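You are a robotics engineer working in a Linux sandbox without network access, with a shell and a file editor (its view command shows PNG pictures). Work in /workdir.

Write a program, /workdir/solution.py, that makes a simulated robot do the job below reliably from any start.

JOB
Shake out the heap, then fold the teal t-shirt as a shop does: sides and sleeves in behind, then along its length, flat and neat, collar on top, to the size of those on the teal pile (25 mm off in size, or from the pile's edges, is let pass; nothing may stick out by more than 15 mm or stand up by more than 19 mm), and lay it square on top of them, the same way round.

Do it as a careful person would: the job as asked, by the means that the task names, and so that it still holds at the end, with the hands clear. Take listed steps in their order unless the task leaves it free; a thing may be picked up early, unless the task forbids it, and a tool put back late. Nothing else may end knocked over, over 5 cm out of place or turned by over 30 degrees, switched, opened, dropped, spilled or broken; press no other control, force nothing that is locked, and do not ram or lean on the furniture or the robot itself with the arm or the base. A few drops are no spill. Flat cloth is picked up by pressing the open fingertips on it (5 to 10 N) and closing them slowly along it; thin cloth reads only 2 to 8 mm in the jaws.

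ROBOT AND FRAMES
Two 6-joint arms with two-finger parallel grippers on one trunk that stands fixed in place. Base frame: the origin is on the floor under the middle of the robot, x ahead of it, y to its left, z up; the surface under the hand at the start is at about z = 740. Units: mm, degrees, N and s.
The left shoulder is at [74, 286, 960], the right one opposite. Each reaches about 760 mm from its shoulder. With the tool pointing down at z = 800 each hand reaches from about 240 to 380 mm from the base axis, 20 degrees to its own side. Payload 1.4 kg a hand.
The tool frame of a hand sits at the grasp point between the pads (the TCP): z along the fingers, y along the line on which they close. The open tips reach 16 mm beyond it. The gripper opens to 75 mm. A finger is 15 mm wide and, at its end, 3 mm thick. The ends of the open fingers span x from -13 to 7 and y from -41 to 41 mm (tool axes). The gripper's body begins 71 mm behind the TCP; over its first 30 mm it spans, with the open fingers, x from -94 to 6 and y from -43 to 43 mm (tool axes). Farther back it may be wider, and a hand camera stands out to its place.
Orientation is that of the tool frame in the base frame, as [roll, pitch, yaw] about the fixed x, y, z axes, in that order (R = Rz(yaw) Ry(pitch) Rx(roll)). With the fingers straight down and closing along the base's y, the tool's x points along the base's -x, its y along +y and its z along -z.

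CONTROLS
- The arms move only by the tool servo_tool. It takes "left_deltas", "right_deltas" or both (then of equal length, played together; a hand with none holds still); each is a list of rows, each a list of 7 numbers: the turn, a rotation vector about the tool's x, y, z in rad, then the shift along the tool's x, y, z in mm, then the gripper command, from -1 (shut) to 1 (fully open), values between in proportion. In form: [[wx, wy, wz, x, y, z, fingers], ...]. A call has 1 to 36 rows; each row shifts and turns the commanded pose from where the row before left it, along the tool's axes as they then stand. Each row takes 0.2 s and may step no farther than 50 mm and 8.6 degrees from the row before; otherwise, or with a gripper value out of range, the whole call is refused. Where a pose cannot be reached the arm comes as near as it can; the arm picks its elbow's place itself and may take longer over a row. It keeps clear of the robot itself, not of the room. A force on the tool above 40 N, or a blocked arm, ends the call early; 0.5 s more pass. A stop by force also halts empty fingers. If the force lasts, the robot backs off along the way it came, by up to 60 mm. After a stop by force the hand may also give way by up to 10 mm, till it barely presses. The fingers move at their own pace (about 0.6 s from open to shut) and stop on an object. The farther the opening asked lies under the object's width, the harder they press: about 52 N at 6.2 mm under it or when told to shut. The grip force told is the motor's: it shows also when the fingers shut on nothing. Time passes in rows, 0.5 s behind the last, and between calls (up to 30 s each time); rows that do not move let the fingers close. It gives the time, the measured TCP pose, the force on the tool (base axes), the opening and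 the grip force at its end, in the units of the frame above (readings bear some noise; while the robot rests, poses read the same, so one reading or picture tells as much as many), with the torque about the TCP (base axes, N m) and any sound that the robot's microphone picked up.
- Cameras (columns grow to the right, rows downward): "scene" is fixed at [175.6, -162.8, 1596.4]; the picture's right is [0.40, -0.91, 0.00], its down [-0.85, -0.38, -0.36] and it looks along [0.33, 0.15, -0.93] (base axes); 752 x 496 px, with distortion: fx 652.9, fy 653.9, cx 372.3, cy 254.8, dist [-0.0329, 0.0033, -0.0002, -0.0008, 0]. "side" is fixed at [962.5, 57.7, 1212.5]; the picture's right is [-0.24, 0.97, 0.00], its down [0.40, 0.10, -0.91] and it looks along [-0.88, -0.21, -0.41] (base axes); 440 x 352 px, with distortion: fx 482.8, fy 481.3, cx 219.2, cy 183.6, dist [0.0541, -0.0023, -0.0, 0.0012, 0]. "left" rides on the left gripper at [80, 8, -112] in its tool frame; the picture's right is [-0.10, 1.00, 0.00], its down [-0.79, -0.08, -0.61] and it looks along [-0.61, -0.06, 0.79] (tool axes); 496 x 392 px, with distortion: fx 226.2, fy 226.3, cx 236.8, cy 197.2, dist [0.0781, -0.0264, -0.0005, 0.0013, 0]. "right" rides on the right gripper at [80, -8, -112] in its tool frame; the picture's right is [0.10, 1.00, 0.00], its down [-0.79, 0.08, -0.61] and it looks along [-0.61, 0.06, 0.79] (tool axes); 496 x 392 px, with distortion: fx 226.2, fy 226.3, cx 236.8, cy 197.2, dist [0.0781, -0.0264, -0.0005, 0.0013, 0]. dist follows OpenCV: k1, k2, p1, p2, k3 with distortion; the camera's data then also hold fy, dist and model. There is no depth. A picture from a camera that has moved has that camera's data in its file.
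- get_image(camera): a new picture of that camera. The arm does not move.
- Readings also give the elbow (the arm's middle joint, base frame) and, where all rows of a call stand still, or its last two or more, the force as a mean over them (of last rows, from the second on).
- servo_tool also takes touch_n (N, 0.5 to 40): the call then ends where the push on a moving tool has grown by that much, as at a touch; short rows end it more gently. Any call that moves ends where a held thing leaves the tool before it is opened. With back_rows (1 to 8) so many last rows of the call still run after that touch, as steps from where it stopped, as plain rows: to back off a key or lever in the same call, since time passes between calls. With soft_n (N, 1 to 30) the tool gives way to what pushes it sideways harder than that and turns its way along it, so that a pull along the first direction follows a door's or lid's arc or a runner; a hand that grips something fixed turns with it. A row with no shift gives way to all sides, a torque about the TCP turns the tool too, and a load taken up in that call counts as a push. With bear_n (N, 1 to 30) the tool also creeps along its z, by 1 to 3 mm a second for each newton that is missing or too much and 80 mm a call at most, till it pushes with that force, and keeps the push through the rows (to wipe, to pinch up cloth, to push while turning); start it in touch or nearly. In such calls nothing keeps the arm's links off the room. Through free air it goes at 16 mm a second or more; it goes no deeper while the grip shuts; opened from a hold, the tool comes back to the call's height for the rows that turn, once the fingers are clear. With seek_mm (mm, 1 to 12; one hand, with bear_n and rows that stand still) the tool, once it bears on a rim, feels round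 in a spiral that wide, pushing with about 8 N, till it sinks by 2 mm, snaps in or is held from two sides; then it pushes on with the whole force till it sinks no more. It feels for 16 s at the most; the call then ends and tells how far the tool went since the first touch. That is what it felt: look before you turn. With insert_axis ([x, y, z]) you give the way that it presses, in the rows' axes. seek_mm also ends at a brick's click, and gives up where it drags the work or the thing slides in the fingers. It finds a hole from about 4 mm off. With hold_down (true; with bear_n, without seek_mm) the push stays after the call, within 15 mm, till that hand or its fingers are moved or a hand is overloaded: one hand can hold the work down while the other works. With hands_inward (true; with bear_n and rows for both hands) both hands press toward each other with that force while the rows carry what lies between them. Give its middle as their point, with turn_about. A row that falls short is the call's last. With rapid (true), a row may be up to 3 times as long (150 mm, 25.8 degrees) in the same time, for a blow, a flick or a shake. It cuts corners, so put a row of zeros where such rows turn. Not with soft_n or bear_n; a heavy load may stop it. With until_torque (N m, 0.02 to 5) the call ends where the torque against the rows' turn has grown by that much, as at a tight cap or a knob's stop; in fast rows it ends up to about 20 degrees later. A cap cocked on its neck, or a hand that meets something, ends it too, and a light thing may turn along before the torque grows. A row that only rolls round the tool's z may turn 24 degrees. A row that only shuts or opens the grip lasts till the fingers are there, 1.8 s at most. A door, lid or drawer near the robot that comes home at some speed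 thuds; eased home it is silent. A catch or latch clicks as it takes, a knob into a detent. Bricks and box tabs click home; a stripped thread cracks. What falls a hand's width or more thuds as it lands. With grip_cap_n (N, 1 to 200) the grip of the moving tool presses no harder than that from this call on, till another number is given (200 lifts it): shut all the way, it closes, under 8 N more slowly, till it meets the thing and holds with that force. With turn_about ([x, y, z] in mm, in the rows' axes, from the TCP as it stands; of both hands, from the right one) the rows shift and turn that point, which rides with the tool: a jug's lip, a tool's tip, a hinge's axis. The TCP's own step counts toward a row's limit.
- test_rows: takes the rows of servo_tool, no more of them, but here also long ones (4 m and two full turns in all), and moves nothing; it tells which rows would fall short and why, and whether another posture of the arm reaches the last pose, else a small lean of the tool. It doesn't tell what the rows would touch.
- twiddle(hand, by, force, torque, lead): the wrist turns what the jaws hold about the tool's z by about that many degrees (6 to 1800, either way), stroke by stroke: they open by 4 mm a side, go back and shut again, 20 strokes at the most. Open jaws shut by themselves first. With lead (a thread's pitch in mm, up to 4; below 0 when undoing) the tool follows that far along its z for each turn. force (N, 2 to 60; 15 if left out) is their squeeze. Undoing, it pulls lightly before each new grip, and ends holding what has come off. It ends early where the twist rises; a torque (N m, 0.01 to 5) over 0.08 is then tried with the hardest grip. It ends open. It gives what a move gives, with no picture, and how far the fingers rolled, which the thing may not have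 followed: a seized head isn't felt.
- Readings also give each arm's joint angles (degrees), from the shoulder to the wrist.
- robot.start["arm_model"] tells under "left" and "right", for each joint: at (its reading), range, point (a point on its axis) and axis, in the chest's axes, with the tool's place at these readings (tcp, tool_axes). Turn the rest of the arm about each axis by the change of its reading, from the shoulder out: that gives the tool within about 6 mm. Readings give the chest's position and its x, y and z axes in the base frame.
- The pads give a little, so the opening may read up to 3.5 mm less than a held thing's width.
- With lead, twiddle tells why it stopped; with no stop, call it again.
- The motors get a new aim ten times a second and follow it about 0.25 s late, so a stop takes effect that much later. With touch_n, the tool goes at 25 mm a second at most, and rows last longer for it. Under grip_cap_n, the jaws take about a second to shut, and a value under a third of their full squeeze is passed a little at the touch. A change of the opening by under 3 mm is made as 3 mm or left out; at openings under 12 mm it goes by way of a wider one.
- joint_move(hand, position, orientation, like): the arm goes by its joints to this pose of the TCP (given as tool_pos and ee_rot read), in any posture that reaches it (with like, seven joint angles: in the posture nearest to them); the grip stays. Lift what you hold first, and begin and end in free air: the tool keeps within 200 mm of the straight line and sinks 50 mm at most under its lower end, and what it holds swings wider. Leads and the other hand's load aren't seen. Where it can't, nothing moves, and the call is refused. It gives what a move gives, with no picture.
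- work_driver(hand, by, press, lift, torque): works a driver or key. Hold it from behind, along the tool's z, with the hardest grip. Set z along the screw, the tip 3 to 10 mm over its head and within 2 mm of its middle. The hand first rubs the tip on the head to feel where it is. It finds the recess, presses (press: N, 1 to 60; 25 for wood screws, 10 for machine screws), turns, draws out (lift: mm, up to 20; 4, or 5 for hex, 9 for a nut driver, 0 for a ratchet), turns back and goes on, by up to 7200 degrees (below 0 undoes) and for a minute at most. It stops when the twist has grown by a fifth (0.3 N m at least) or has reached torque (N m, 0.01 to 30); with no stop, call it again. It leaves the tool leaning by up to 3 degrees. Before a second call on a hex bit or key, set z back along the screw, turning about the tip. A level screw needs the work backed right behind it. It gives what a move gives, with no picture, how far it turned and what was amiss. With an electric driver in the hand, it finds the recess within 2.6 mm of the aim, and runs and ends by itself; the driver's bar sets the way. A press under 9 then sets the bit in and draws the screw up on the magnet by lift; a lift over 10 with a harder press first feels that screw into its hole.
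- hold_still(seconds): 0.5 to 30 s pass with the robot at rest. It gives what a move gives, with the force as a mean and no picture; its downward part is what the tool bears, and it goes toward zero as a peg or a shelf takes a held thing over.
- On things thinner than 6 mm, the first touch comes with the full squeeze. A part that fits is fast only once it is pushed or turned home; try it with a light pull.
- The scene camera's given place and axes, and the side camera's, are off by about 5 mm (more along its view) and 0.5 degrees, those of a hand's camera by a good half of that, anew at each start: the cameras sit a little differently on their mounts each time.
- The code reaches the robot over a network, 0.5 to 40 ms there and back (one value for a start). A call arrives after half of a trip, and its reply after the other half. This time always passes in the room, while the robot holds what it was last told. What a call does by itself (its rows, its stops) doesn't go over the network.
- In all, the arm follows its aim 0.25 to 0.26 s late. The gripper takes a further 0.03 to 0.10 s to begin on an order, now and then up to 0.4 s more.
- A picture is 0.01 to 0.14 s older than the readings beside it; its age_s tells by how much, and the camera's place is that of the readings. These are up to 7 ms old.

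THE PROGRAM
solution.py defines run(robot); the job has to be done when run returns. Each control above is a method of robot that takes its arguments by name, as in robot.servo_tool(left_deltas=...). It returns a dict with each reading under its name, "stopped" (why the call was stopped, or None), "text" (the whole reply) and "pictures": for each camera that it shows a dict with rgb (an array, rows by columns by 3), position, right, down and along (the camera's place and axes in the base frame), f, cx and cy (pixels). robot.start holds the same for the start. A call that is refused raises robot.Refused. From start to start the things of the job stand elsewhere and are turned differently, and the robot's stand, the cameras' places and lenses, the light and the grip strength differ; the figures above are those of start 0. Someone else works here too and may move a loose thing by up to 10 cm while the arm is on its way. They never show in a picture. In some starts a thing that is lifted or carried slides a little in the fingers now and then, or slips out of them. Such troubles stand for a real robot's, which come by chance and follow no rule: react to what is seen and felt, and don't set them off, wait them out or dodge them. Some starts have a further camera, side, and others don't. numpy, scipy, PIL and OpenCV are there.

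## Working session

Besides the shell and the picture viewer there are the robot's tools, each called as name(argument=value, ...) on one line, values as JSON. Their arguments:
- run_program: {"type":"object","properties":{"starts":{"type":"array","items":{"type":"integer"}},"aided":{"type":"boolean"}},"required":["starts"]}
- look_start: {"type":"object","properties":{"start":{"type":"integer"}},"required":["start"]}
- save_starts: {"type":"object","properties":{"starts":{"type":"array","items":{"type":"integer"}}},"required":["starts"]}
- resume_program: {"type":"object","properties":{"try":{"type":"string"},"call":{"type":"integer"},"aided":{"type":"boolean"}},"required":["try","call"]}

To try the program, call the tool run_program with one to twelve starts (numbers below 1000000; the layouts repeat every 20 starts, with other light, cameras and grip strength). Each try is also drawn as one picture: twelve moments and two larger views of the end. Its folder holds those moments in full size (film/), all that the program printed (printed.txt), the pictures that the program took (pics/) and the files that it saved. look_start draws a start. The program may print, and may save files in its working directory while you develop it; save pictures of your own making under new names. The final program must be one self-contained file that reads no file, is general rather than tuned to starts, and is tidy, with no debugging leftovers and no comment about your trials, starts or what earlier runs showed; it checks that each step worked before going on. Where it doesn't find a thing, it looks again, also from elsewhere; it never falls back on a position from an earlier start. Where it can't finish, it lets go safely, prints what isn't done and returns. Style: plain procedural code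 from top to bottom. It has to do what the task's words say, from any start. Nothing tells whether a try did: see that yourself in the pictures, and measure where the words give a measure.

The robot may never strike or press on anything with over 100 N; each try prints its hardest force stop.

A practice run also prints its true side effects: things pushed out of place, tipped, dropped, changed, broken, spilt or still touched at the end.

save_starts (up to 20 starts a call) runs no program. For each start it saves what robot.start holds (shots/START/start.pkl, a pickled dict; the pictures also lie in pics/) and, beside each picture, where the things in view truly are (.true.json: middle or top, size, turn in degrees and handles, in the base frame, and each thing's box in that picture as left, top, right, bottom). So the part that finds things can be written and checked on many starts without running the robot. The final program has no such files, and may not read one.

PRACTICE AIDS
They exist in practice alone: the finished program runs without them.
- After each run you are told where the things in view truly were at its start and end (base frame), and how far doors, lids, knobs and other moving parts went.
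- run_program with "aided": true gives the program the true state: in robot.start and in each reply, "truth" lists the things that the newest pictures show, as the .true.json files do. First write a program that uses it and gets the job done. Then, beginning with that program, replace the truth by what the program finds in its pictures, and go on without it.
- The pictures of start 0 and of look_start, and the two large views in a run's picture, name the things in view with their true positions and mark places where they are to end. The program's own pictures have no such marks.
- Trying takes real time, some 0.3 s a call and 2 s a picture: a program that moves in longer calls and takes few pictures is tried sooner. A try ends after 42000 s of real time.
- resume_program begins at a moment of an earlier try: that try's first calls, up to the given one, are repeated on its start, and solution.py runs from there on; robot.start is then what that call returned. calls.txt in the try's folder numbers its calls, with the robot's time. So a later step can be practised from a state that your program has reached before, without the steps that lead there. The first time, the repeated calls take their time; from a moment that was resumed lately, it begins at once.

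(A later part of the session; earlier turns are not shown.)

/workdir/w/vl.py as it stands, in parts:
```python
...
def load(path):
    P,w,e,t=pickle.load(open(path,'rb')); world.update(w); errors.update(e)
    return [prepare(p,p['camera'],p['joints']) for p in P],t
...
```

```bash
cd /workdir; cat w/drv_full.py; echo ------; cat solution.py; echo ------; cat w/devrun.py; echo -----; cat w/mk.py; echo -----; cat w/t_fake.py; echo -----; cat w/fake.py; echo ----; cat w/ms.sh w/sl.sh; echo ----; cat w/lk.py; echo; cat w/ed.py; cat w/probe.py w/drv_probe.py
```

```text
import sys; sys.path.insert(0,'/workdir/w')
import devrun; from devrun import mark
from d_shirt import *
import d_shirt as d, traceback
def run(r):
    devrun.begin(r)
    try:
        find_bearings(); world['home']=world['board']; world['bed']=choose_bed(); print(world['bed']); mark('cal')
        for step in (make_room, spread_out, fold_near_side, fold_far_side, fold_length, bring_board, stack, put_board_back):
            step(); mark(step.__name__)
        d.look()
    except Exception: traceback.print_exc(file=sys.stdout)
------
import sys; sys.path.insert(0,'/workdir/w')
import devrun; from devrun import mark, snap
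from d_shirt import *
import d_shirt as d, traceback
def steps(*fs):
    for f in fs: f(); mark(f.__name__)
def run(r):
    R=devrun.begin(r,'/workdir/runs/025_start25/st/135.pkl')
    try:
        steps(fold_length,bring_board,stack); d.look()
    except Exception: traceback.print_exc(file=sys.stdout)
------
import sys,os,pickle,time,traceback,glob
sys.path.insert(0,'/workdir/w'); sys.path.insert(0,'/workdir/w/parts')
import numpy as np, devlog, importlib
import a_motion as c
np.set_printoptions(precision=1,suppress=True,linewidth=200,legacy='1.25')
MODS=[importlib.import_module(os.path.basename(f)[:-3]) for f in sorted(glob.glob('/workdir/w/parts/?_*.py'))]
def setall(name,v):
    for m in MODS:
        if hasattr(m,name): setattr(m,name,v)
from b_see import *
KEEP=('rgb','position','right','down','along','f','fy','cx','cy','dist','camera','joints')
R=None
def begin(r,resume=None):
    global R
    MODS[3].devrun=sys.modules[__name__]; devlog.quiet(); R=devlog.Tap(r,c); setall('robot',R); readings.update(r.start)
    os.makedirs('st',exist_ok=True); R.hook=lambda:dump(f'st/{R.n}.pkl')
    look0=MODS[1].look
    def look(*a,**k):
        P=look0(*a,**k)
        pickle.dump(([{k:p[k] for k in KEEP} for p in P],dict(world),dict(errors),dict(R.truth)),open(f'look_{R.n:03d}.pkl','wb'))
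        print('LOOK',R.n); R.T(); return P
    setall('look',look)
    peek0=MODS[2].peek
    def peek(*a,**k):
        P=peek0(*a,**k)
        pickle.dump(([{k:p[k] for k in KEEP} for p in P],dict(world),dict(errors),dict(R.truth)),open(f'look_{R.n:03d}.pkl','wb'))
        print('PEEK',R.n); R.T(); return P
    setall('peek',peek)
    cal0=MODS[1].calibrate
    def calibrate(high,low):
        pickle.dump(([{k:p[k] for k in KEEP} for p in high],[{k:p[k] for k in KEEP} for p in low],dict(R.truth)),open('cal.pkl','wb')); cal0(high,low)
        b=R.truth.get('shirt board'); print('CAL',world,errors,b and world['board']-[*b['centre'][:2],b['yaw']+90])
    setall('calibrate',calibrate)
    if resume:
        S=pickle.load(open(resume,'rb')); aim.update(S['aim']); world.update(S['world']); errors.update(S['errors']); holding.update(S['holding']); R.n=S['n']; R.truth.update(S['truth']); readings.update(S['readings'])
        return R
    for h in HANDS: aim[h]=[None,None,1.0]; adopt_measured(h)
    sweep({h:[joints_for(h,at_height(aim[h][0],max(aim[h][0][2],1000)),aim[h][1]),REST[h]] for h in HANDS},grip=-1)
    return R
def mark(tag):
    print('MARK',tag,R.n,time.strftime('%H:%M:%S')); R.T(); b=R.truth.get('shirt board')
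    if b: print('    board',b['centre'],b['yaw']+90,world.get('board'))
    dump(f'st/{R.n}.pkl'); sys.stdout.flush()
def dump(f):
    pickle.dump(dict(aim=aim,world=world,errors=errors,holding=holding,n=R.n,truth=R.truth,readings={k:v for k,v in readings.items() if k not in('pictures','truth')}),open(f,'wb'))
def snap(cams=('side',)):
    for cam in cams:
        try: cv2.imwrite(f'snap_{R.n+1:03d}_{cam}.png',R.get_image(camera=cam)['pictures'][cam]['rgb'][...,::-1])
        except R.Refused: pass
-----
"""mk.py try call 'code' : driver that resumes"""
import sys
t,n,code=sys.argv[1:4]
open('/workdir/solution.py','w').write(f'''import sys; sys.path.insert(0,'/workdir/w')
import devrun; from devrun import mark, snap
from d_shirt import *
import d_shirt as d, traceback
def steps(*fs):
    for f in fs: f(); mark(f.__name__)
def run(r):
    R=devrun.begin(r,'/workdir/runs/{t}/st/{n}.pkl')
    try:
        {code}
    except Exception: traceback.print_exc(file=sys.stdout)
''')
-----
import sys; sys.path.insert(0,'/workdir/w')
import devrun,devlog,fake,pickle,time,traceback
from d_shirt import *
import d_shirt as d, c_hands as ch, a_motion as am
devlog.quiet=lambda:None
d.devrun=devrun; devrun.snap=lambda *a:0
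V='-v' in sys.argv
for s in [int(a) for a in sys.argv[1:] if a!='-v']:
    holding.clear(); F=fake.Fake()
    devrun.setall('robot',devlog.Tap(F,am) if V else F); readings.update(F.start)
    for h in HANDS: aim[h]=[None,None,1.0]; adopt_measured(h)
    W,E=pickle.load(open(f'/workdir/w/cal_{s}.pkl','rb')); world.update(W); errors.update(E); world['home']=world['board']
    devrun.setall('take_picture',lambda c:None); devrun.setall('find_board',lambda p:None)
    def mb(g,good): world['board']=g
    d.move_board=mb
    world['bed']=bed=choose_bed(); print('==',s,world['table'],bed)
    d.heap_on_table=lambda:np.ones(MAP_XY.shape[:2],bool); d.cloth_on_table=lambda *a:(None,np.ones(MAP_XY.shape[:2],bool))
    d.outermost_tip=lambda s,o:(np.array([380,-10.]),-90) if holding else (np.array([400,150.]),90) if o[1]==-400 else (np.array([560,-250.]),-30)
    d.fit=lambda f,o,p:(p,1); d.edge_at=lambda *a:0; d.inspect=lambda:(setattr(F,'L',630),dict.fromkeys(HANDS,moved(bed,(40,0))))
    def srch(f,o,t,tol=5):
        if o is NEAR_SLEEVE_PIECE: F.L=580; return np.array([*(np.array([390,bed[1]+400])-turned((-143,638),42)),42]),1
        return (bed,1) if len(o[0])!=len(beads(rectangle(*PILE_SIZE),8)[0]) else (world['packet'],1)
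    d.search=srch; F.L=770
    try:
        for f in (make_room,spread_out,fold_near_side,fold_far_side,fold_length,bring_board,stack):
            t0=time.time(); t=F.t; f(); print(' ',f.__name__,round(time.time()-t0,1),round(F.t-t),world['board'] if 'o' in f.__name__[-4:] else '')
    except Trouble: print(traceback.format_exc()[-900:])
-----
"""a robot that just follows, to catch errors in the code"""
import sys,pickle,os; sys.path.insert(0,'/workdir/w'); sys.path.insert(0,'/workdir/w/parts')
from a_motion import *
import a_motion as c
class Fake:
    class Refused(Exception): pass
    def __init__(s,length=640):
        s.p={h:list(pose_for(h,REST[h]))+[1.] for h in HANDS}; s.t=0; s.start=s.rd(); s.L=length
    def rd(s):
        r={'stopped':None,'text':'','time_s':round(s.t,1)}
        P={h:s.p[h][0].copy() for h in HANDS}
        if len(holding)==2:
            d=P['left']-P['right']; n=np.linalg.norm(d)
            if n>s.L: P['left']-=d/n*(n-s.L)/2; P['right']+=d/n*(n-s.L)/2
        for h in HANDS:
            r[h+'_tool_pos']=P[h]; r[h+'_ee_rot']=Rotation.from_matrix(s.p[h][1]).as_euler('xyz',degrees=True); r[h+'_grip_width']=max(2.5,37.5*(s.p[h][2]+1)); r[h+'_contact_force']=[0,0,0]
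        return r
    def servo_tool(s,rapid=False,**k):
        for h in HANDS:
            for row in k.get(h+'_deltas',[]):
                assert np.linalg.norm(row[3:6])<(150 if rapid else 50) and np.degrees(np.linalg.norm(row[:3]))<(25.8 if rapid else 8.6),row
                p,A,g=s.p[h]; s.p[h]=[p+A@row[3:6],A@Rotation.from_rotvec(row[:3]).as_matrix(),row[6]]
                q=joints_for(h,*s.p[h][:2]); assert np.linalg.norm(pose_for(h,q)[0]-s.p[h][0])<.5 and (q>JOINT_LOW-4).all() and (q<JOINT_HIGH+4).all(),(h,q)
        s.t+=.5+.2*len(k.get('left_deltas') or k.get('right_deltas')); return s.rd()
----
for d in /workdir/runs/$1*; do echo "== $d"; grep -v '^#\|^    T\|^LOOK\|^PEEK\|^CAL\|^    board\|^ *[~^]*$' $d/log.txt | cut -c1-200; done
cat /workdir/runs/$1*/log.txt | cut -c1-170 | awk '/^    T/{if($0==last)next; last=$0} {print}'
----
"""lk.py cols run_start:n ... : maps of looks"""
from vl import *
args=sys.argv[1:]; S=1; box=(100,950,-600,600)
if args[0].startswith('-s'): S=int(args.pop(0)[2:])
if args[0].startswith('-b'): box=eval(args.pop(0)[2:])
cols=int(args.pop(0)); ims=[]
for a in args:
    r,ns=a.split(':'); r,s=r.split('_'); d=glob.glob(f'/workdir/runs/{int(r):03d}_start{s}')[0]
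    fs=[f'{d}/look_{int(n):03d}.pkl' for n in ns.split(',')] if ns[0]!='>' else [f for f in sorted(glob.glob(d+'/look_*')) if int(f[-7:-4])>int(ns[1:])]
    for f in fs:
        P,t=load(f); m=colour(P,745,S,1.3); truthdots(m,t,S); m=crop(m,*box,S).copy(); cv2.putText(m,f'{r}_{s}:{f[-7:-4]}',(4,14),0,.5,(255,255,0)); ims.append(m)
save('o.png',[ims[i:i+cols] for i in range(0,len(ims),cols)])

import re
def sub(f,a,b,n=1):
    s=open(f).read(); assert s.count(a)>=1,(f,a); open(f,'w').write(s.replace(a,b) if n==0 else s.replace(a,b,n))
def fn(f,name,text):
    s=open(f).read(); m=re.search(r'^def %s\(.*?(\n\n\n|\Z)'%name,s,flags=re.S|re.M); assert m,(f,name)
    open(f,'w').write(s[:m.start()]+(text.strip('\n')+('\n\n\n' if m.end()<len(s) else '\n') if text else '')+s[m.end():])
A,B,C,D=['/workdir/w/parts/'+n+'.py' for n in('a_motion','b_see','c_hands','d_shirt')]
"""a robot that only asks test_rows"""
from fake import *
import re
class Probe(Fake):
    def __init__(s,real):
        Fake.__init__(s,2000); s.real=real; s.base={h:[aim[h][0].copy(),aim[h][1].copy()] for h in HANDS}; s.bad=[]; s.reset()
    def reset(s):
        holding.clear(); s.bad=[]
        for h in HANDS: s.p[h]=s.base[h]+[1.]; aim[h]=s.base[h]+[1.]
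        readings.update(s.rd()); s.k=0
    def servo_tool(s,rapid=False,**k):
        rows={}; n=len(next(iter(k.values()))); s.k+=1
        for h in HANDS:
            p,A=s.base[h]; q,B,g=s.p[h]
            rows[h+'_deltas']=([[*map(float,Rotation.from_matrix(A.T@B).as_rotvec()),*map(float,A.T@(q-p)),g]]+k.get(h+'_deltas',[[0]*6+[g]]*n))[:36]
        t=s.real.test_rows(**rows)['text']
        f=re.findall(r'row (\d+): (?:the arm would )?([^;]*); short by ([\d.]+)',t)
        if f: s.bad.append((s.k,n,re.findall(r"short: (rows? [^(]*)",t)[:1],{x[1] for x in f},max(float(x[2]) for x in f)))
        elif 'short' in t and s.k==1 and not hasattr(s,'told'): s.told=1; print(t)
        return Fake.servo_tool(s,rapid,**k)
import sys; sys.path.insert(0,'/workdir/w')
import devrun,probe,pickle,traceback
from d_shirt import *
import d_shirt as d
def run(r):
    devrun.begin(r); F=probe.Probe(r); devrun.setall('robot',F); devrun.snap=lambda *a:print(F.k,np.array([stance(h) for h in HANDS]).ravel().round(),end=" ")
    d.look=lambda:0; d.cloth_on_table=lambda *a:(0,0); d.edge_at=lambda *a:-12; d.find_board=lambda p:0; d.print=lambda *a:0
    def mb(g,good): world['board']=g
    d.move_board=mb
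    for s in (20,24,25,22,32,33,38):
        W,E=pickle.load(open(f'/workdir/w/cal_{s}.pkl','rb')); world.update(W); errors.update(E); world['home']=world['board']; world['bed']=choose_bed()
        for f,k in ((fold_length,'bed'),(bring_board,0),(stack,'packet')):
            F.reset(); d.search=lambda *a:(world[k],1)
            try: f()
            except Trouble as e: print(e)
            print(s,f.__name__,F.bad)
```

View /workdir/start0/pics/000_scene.png

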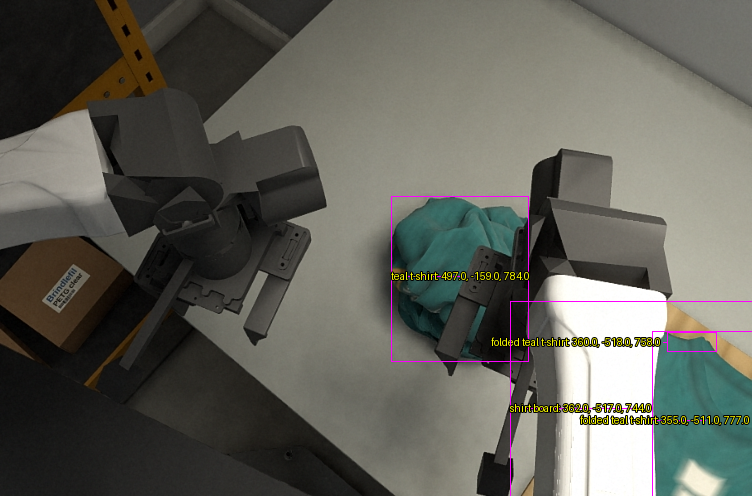

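```bash
cd /workdir; ls runs | tail -30; ls runs/025_start25 | head -50; sh w/ms.sh 025; sh w/ms.sh 033; cat w/devlog.py; cat w/vl.py; df -h /workdir | tail -1
```

```text
015_start20
015_start27
015_start32
015_start33
016_start20
016_start27
016_start32
016_start33
017_start32
017_start33
018_start32
019_start20
019_start32
020_start32
021_start32
022_start32
023_start27
023_start32
024_start27
024_start32
025_start25
025_start32
026_start25
027_start25
028_start25
029_start25
030_start25
031_start25
032_start25
033_start25
cal.pkl
calls.txt
film
film.png
log.txt
look_009.pkl
look_034.pkl
look_046.pkl
look_053.pkl
look_066.pkl
look_086.pkl
look_106.pkl
look_124.pkl
look_142.pkl
pics
printed.txt
snap_112_side.png
snap_114_side.png
snap_130_side.png
snap_132_side.png
solution.py
st
== /workdir/runs/025_start25
[ 430. -410.    0.]
MARK cal 22 23:23:43
MARK make_room 46 23:24:25
diagonal 791.5585982777569
shoulder [ 944.6 -371.4   48.1] 0.9108910891089109
line 593.8473802598905
outs {'left': array([778. , 199.9]), 'right': array([ 748. , -409.9])} {'left': array([298. , 199.9]), 'right': array([ 298. , -409.9])}
MARK spread_out 99 23:35:36
inspect [ 503.2 -388.8   -1.3] 0.9193548387096774 [ 538.9 -399.     3.6] 1.0 print 0.3704115684093437
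tuck {'left': array([312., 228.]), 'right': array([ 346., -404.])} [array([316.6, 216.6, 752. ]), array([ 348.9, -393.1,  753.5])] [ 3.1 15.   3.1 30. ]
MARK fold_near_side 117 23:38:29
inspect [ 413.8 -405.    -3. ] 0.967741935483871 [ 460.  -408.5    2.9] 1.0 print 0.39265850945494996
near fold too wide by {'left': 5.0, 'right': -37.0}
tuck {'left': array([555.1, 235.2]), 'right': array([ 524.9, -404.9])} [array([558.6, 233.2, 757.7]), array([ 521.5, -406. ,  755. ])] [-2.7  0.  -2.7  0. ]
MARK fold_far_side 135 23:40:43
strip [ 402.1 -409.2   -2.4] 0.5654008438818565 [(-42, 0), (-34, 0), (-22, 0), (-18, 1), (-10, -1), (2, -4)] 3.0 3.0
   !! left hand out of reach, approached as far as the arm can: row 6 (row 6: the arm would meet the other arm; short by 34.0 mm and 0.0 degrees)
   !! right hand out of reach, approached as far as the arm can: row 6 (row 6: the arm would meet the other arm; short by 36.0 mm and 1.0 degrees)
Traceback (most recent call last):
  File "solution.py", line 10, in run
    step(); mark(step.__name__)
  File "/workdir/w/parts/d_shirt.py", line 302, in fold_length
    pinch({"left": placed((near + 18, CREASE), pose), "right": placed((far - 18, CREASE), pose)},
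  File "/workdir/w/parts/c_hands.py", line 119, in pinch
    hover(spots, headings, firmness, floor, opening)
  File "/workdir/w/parts/c_hands.py", line 113, in hover
    sweep({hand: route[:3] for hand, route in routes.items()}, grip=grip)
  File "/workdir/w/parts/a_motion.py", line 166, in sweep
    play({hand: path + path[-1:] * rest for hand, path in poses.items()}, grip)
  File "/workdir/w/parts/a_motion.py", line 145, in play
    raise Trouble(reply["stopped"] or "an arm fell short of its aim")
a_motion.Trouble: an arm fell short of its aim
== /workdir/runs/025_start32
[ 430. -260.    0.]
MARK cal 22 23:23:44
MARK make_room 58 23:24:44
diagonal 766.1335412960999
shoulder [ 928.4 -205.7   46.2] 0.8316831683168316
line 610.1233926859338
outs {'left': array([778. , 358.1]), 'right': array([ 748. , -268.1])} {'left': array([298. , 358.1]), 'right': array([ 298. , -268.1])}
MARK spread_out 112 23:35:14
inspect [ 503.6 -260.3    1.1] 1.0 [ 526.2 -259.9    1.9] 0.9795918367346939 print 0.3781979977753059
tuck {'left': array([312., 378.]), 'right': array([ 346., -254.])} [array([314.2, 376. , 753.8]), array([ 351.8, -252.5,  755.2])] [ 3.1 15.   3.1 30. ]
MARK fold_near_side 130 23:36:53
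inspect [ 398.9 -263.7   -0.1] 0.7096774193548387 [ 432.7 -255.9    0.7] 1.0 print 0.3781979977753059
Traceback (most recent call last):
  File "solution.py", line 10, in run
    step(); mark(step.__name__)
  File "/workdir/w/parts/d_shirt.py", line 281, in fold_far_side
    wide = {hand: edge_at(field, frames[hand], (-FOLD, y + 120), (-FOLD, y)) for hand, y in zip(HANDS, (480, 40))}
  File "/workdir/w/parts/d_shirt.py", line 261, in edge_at
    raise Trouble("an edge of the shirt is not where it should be")
a_motion.Trouble: an edge of the shirt is not where it should be
== /workdir/runs/033_start25
strip [ 402.5 -408.8   -2.4] 0.729957805907173 [(-42, 0), (-34, 0), (-22, -1), (-18, 1), (-10, -1), (2, -5)] 4.0 3.0
MARK fold_length 160 00:23:31
board goal [ 462.2 -197.5   -4.4] True True
MARK bring_board 184 00:24:18
Traceback (most recent call last):
  File "solution.py", line 10, in run
    steps(fold_length,bring_board,stack); d.look()
  File "solution.py", line 6, in steps
    for f in fs: f(); mark(f.__name__)
  File "/workdir/w/parts/d_shirt.py", line 339, in stack
    pose, (right, far, left, near) = find_packet(pictures)
  File "/workdir/w/parts/d_shirt.py", line 330, in find_packet
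    edges = [edge_at(field, pose, a, b) for a, b in zip(corners, corners[1:])]
  File "/workdir/w/parts/d_shirt.py", line 261, in edge_at
    raise Trouble("an edge of the shirt is not where it should be")
a_motion.Trouble: an edge of the shirt is not where it should be
import time,sys,os,numpy as np,json
class Tap:
    """logs every call of the robot"""
    def __init__(s,robot,core):
        s.r=robot; s.core=core; s.start=robot.start; s.Refused=robot.Refused; s.n=0; s.truth={}; s.note(robot.start); s.picn=0; s.hook=None
    def note(s,r):
        for t in r.get('truth',[]) or []:
            k=t['name']
            if k.startswith('folded'): k='pile' if t['centre'][2]>768 else 'pile2'
            s.truth[k]=t
    def T(s):
        t=s.truth.get('teal t-shirt')
        if t: print('    T',[[int(v) for v in c] for c in t['own_corners']],'neck',[int(v) for v in t['neck']],'open',t['lies_open'],'top',t['top_z'])
    def __getattr__(s,name):
        f=getattr(s.r,name)
        def call(**k):
            t0=time.time(); r=f(**k); s.note(r)
            if name!='test_rows': s.n+=1
            if 'time_s' in r and name not in('get_image','test_rows'):
                n=len(k.get('left_deltas') or k.get('right_deltas') or [])
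                o=f"#{s.n} {time.time()-t0:.0f}r {r['time_s']}s {n}{'R' if k.get('rapid') else ''} {r['stopped'] or ''}"
                for h in ('left','right'):
                    if h+'_deltas' in k or name!='servo_tool':
                        p=np.array(r[h+'_tool_pos']); g=lambda v:','.join('%.0f'%x for x in v)
                        o+=f" |{h[0]} {g(p)} e{g(p-s.core.aim[h][0])} F{g(r[h+'_contact_force'])} w{r[h+'_grip_width']}"
                for l in r['text'].split('\n'):
                    if 'out of reach' in l or 'sound' in l or 'heard' in l: o+='\n   !! '+l[:250]
                print(o)
                if s.core.holding and n>1: s.T()
                sys.stdout.flush()
                if s.hook: s.hook()
            return r
        return call
def startno(): return int(os.getcwd().split('start')[-1].split('_')[0])
def quiet(): sys.stdout=open('log.txt','w')
import sys,pickle; sys.path.insert(0,'/workdir/w'); sys.path.insert(0,'/workdir/w/parts')
import numpy as np, cv2, glob, importlib, os
for f in sorted(glob.glob('/workdir/w/parts/?_*.py')): exec('from %s import *'%os.path.basename(f)[:-3])
np.set_printoptions(precision=1,suppress=True,linewidth=200,legacy='1.25')
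def load(path):
    P,w,e,t=pickle.load(open(path,'rb')); world.update(w); errors.update(e)
    return [prepare(p,p['camera'],p['joints']) for p in P],t
def px(p,s=1): # map image: x up, y left
    c=(np.asarray(p,float)[...,:2]-MAP_ORIGIN)/CELL
    return np.stack([(MAP_XY.shape[1]-1-c[...,1])*s,(MAP_XY.shape[0]-1-c[...,0])*s],-1)
def img(field,s=1):
    f=np.asarray(field,np.float32)
    if f.ndim==2: f=np.dstack([f]*3)
    bad=np.isnan(f).any(2); a=(np.nan_to_num(f).clip(0,1)*255).astype(np.uint8); a[bad]=(90,0,90)
    a=np.ascontiguousarray(a[::-1,::-1]); return cv2.resize(a,None,fx=s,fy=s,interpolation=cv2.INTER_CUBIC) if s!=1 else a
def colour(P,z=743,s=1,gain=1.5): return img(chart(P,'colour',z).clip(0,9)**0.7*gain*0.7,s)
def line(a,pts,c=(255,0,0),s=1,closed=False): cv2.polylines(a,[(px(pts,s)*8+(s-1)*4).round().astype(np.int32)],closed,c,1,cv2.LINE_AA,3)
def dot(a,p,c=(255,0,0),s=1,r=3): cv2.circle(a,tuple((px(p,s)+(s-1)/2).round().astype(int)),r,c,1)
def crop(a,x0,x1,y0,y1,s=1):
    (u0,v0),(u1,v1)=px([(x1,y1),(x0,y0)],s).astype(int); return a[max(v0,0):v1,max(u0,0):u1]
def truthdots(a,t,s=1):
    sh=t.get('teal t-shirt')
    if sh and 'own_corners' in sh:
        for p in sh['own_corners']: dot(a,p,(255,255,0),s)
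def save(name,rows):
    if isinstance(rows,np.ndarray): rows=[[rows]]
    R=[np.hstack([np.pad(a,((0,max(b.shape[0] for b in r)-a.shape[0]),(0,4),(0,0))) for a in r]) for r in rows]
    W=max(r.shape[1] for r in R); A=np.vstack([np.pad(r,((0,4),(0,W-r.shape[1]),(0,0))) for r in R])
    cv2.imwrite('/workdir/w/'+name,A[...,::-1])
/dev/vda        252G  2.6G   79G   4% /
```

```bash
cd /workdir; python3 w/lk.py 4 '25_25:>0'; python3 - <<'E'
import pickle,numpy as np
np.set_printoptions(precision=0,suppress=True)
for s in (20,21,22,24,25,27,29,32,33,34,38,39):
    W,E=pickle.load(open(f'/workdir/w/cal_{s}.pkl','rb')); print(s,W)
E
cat shots/0/pics/000_scene.true.json 2>/dev/null | head -80; ls shots
```

```text
20 {'table': array([ 554., -423.,  -15.]), 'board': array([ 362., -516.,  -14.])}
21 {'table': array([ 540., -383.,   -8.]), 'board': array([ 364., -507.,   -9.])}
22 {'table': array([ 549., -373.,   -4.]), 'board': array([ 388., -548.,    5.])}
24 {'table': array([ 536., -424.,  -12.]), 'board': array([ 343., -601.,   -6.])}
25 {'table': array([ 524., -399.,   -9.]), 'board': array([ 344., -552.,  -12.])}
27 {'table': array([ 522., -416.,  -12.]), 'board': array([ 329., -583.,    1.])}
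29 {'table': array([ 537., -385.,   -7.]), 'board': array([ 363., -574.,  -11.])}
32 {'table': array([ 648., -149.,   14.]), 'board': array([ 548., -382.,   13.])}
33 {'table': array([ 646., -194.,   10.]), 'board': array([ 576., -346.,   16.])}
34 {'table': array([ 650., -171.,   12.]), 'board': array([ 518., -384.,    9.])}
38 {'table': array([ 638., -215.,   10.]), 'board': array([ 515., -420.,   19.])}
39 {'table': array([ 664., -175.,   12.]), 'board': array([ 539., -373.,   19.])}
{"time_s": 0.0, "things": [{"name": "teal t-shirt", "centre": [497.0, -159.0, 784.0], "corners": [[594.0, -72.0, 750.0], [440.0, -79.0, 801.0], [406.0, -229.0, 743.0], [621.0, -259.0, 747.0]], "top_z": 884.0, "own_corners": [[482.0, -252.0, 744.0], [482.0, -144.0, 742.0], [599.0, -268.0, 752.0], [422.0, -211.0, 741.0]], "lies_open": 0.12, "neck": [556.0, -61.0, 745.0], "box": [391, 196, 528, 361]}, {"name": "folded teal t-shirt", "centre": [355.0, -511.0, 777.0], "size": [286.0, 372.0, 20.0], "yaw": -103.0, "tilt": 0, "foot_top_z": [768.0, 787.0], "box": [652, 331, 759, 511]}, {"name": "folded teal t-shirt", "centre": [360.0, -518.0, 758.0], "size": [286.0, 372.0, 20.0], "yaw": -105.0, "tilt": 0, "foot_top_z": [748.0, 768.0], "box": [667, 332, 716, 351]}, {"name": "shirt board", "centre": [362.0, -517.0, 744.0], "size": [320.0, 390.0, 8.0], "yaw": -104.0, "tilt": 0, "foot_top_z": [740.0, 748.0], "box": [510, 301, 759, 512]}]}0
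1
10
11
12
13
14
15
16
17
18
19
2
3
4
5
6
7
8
9
```

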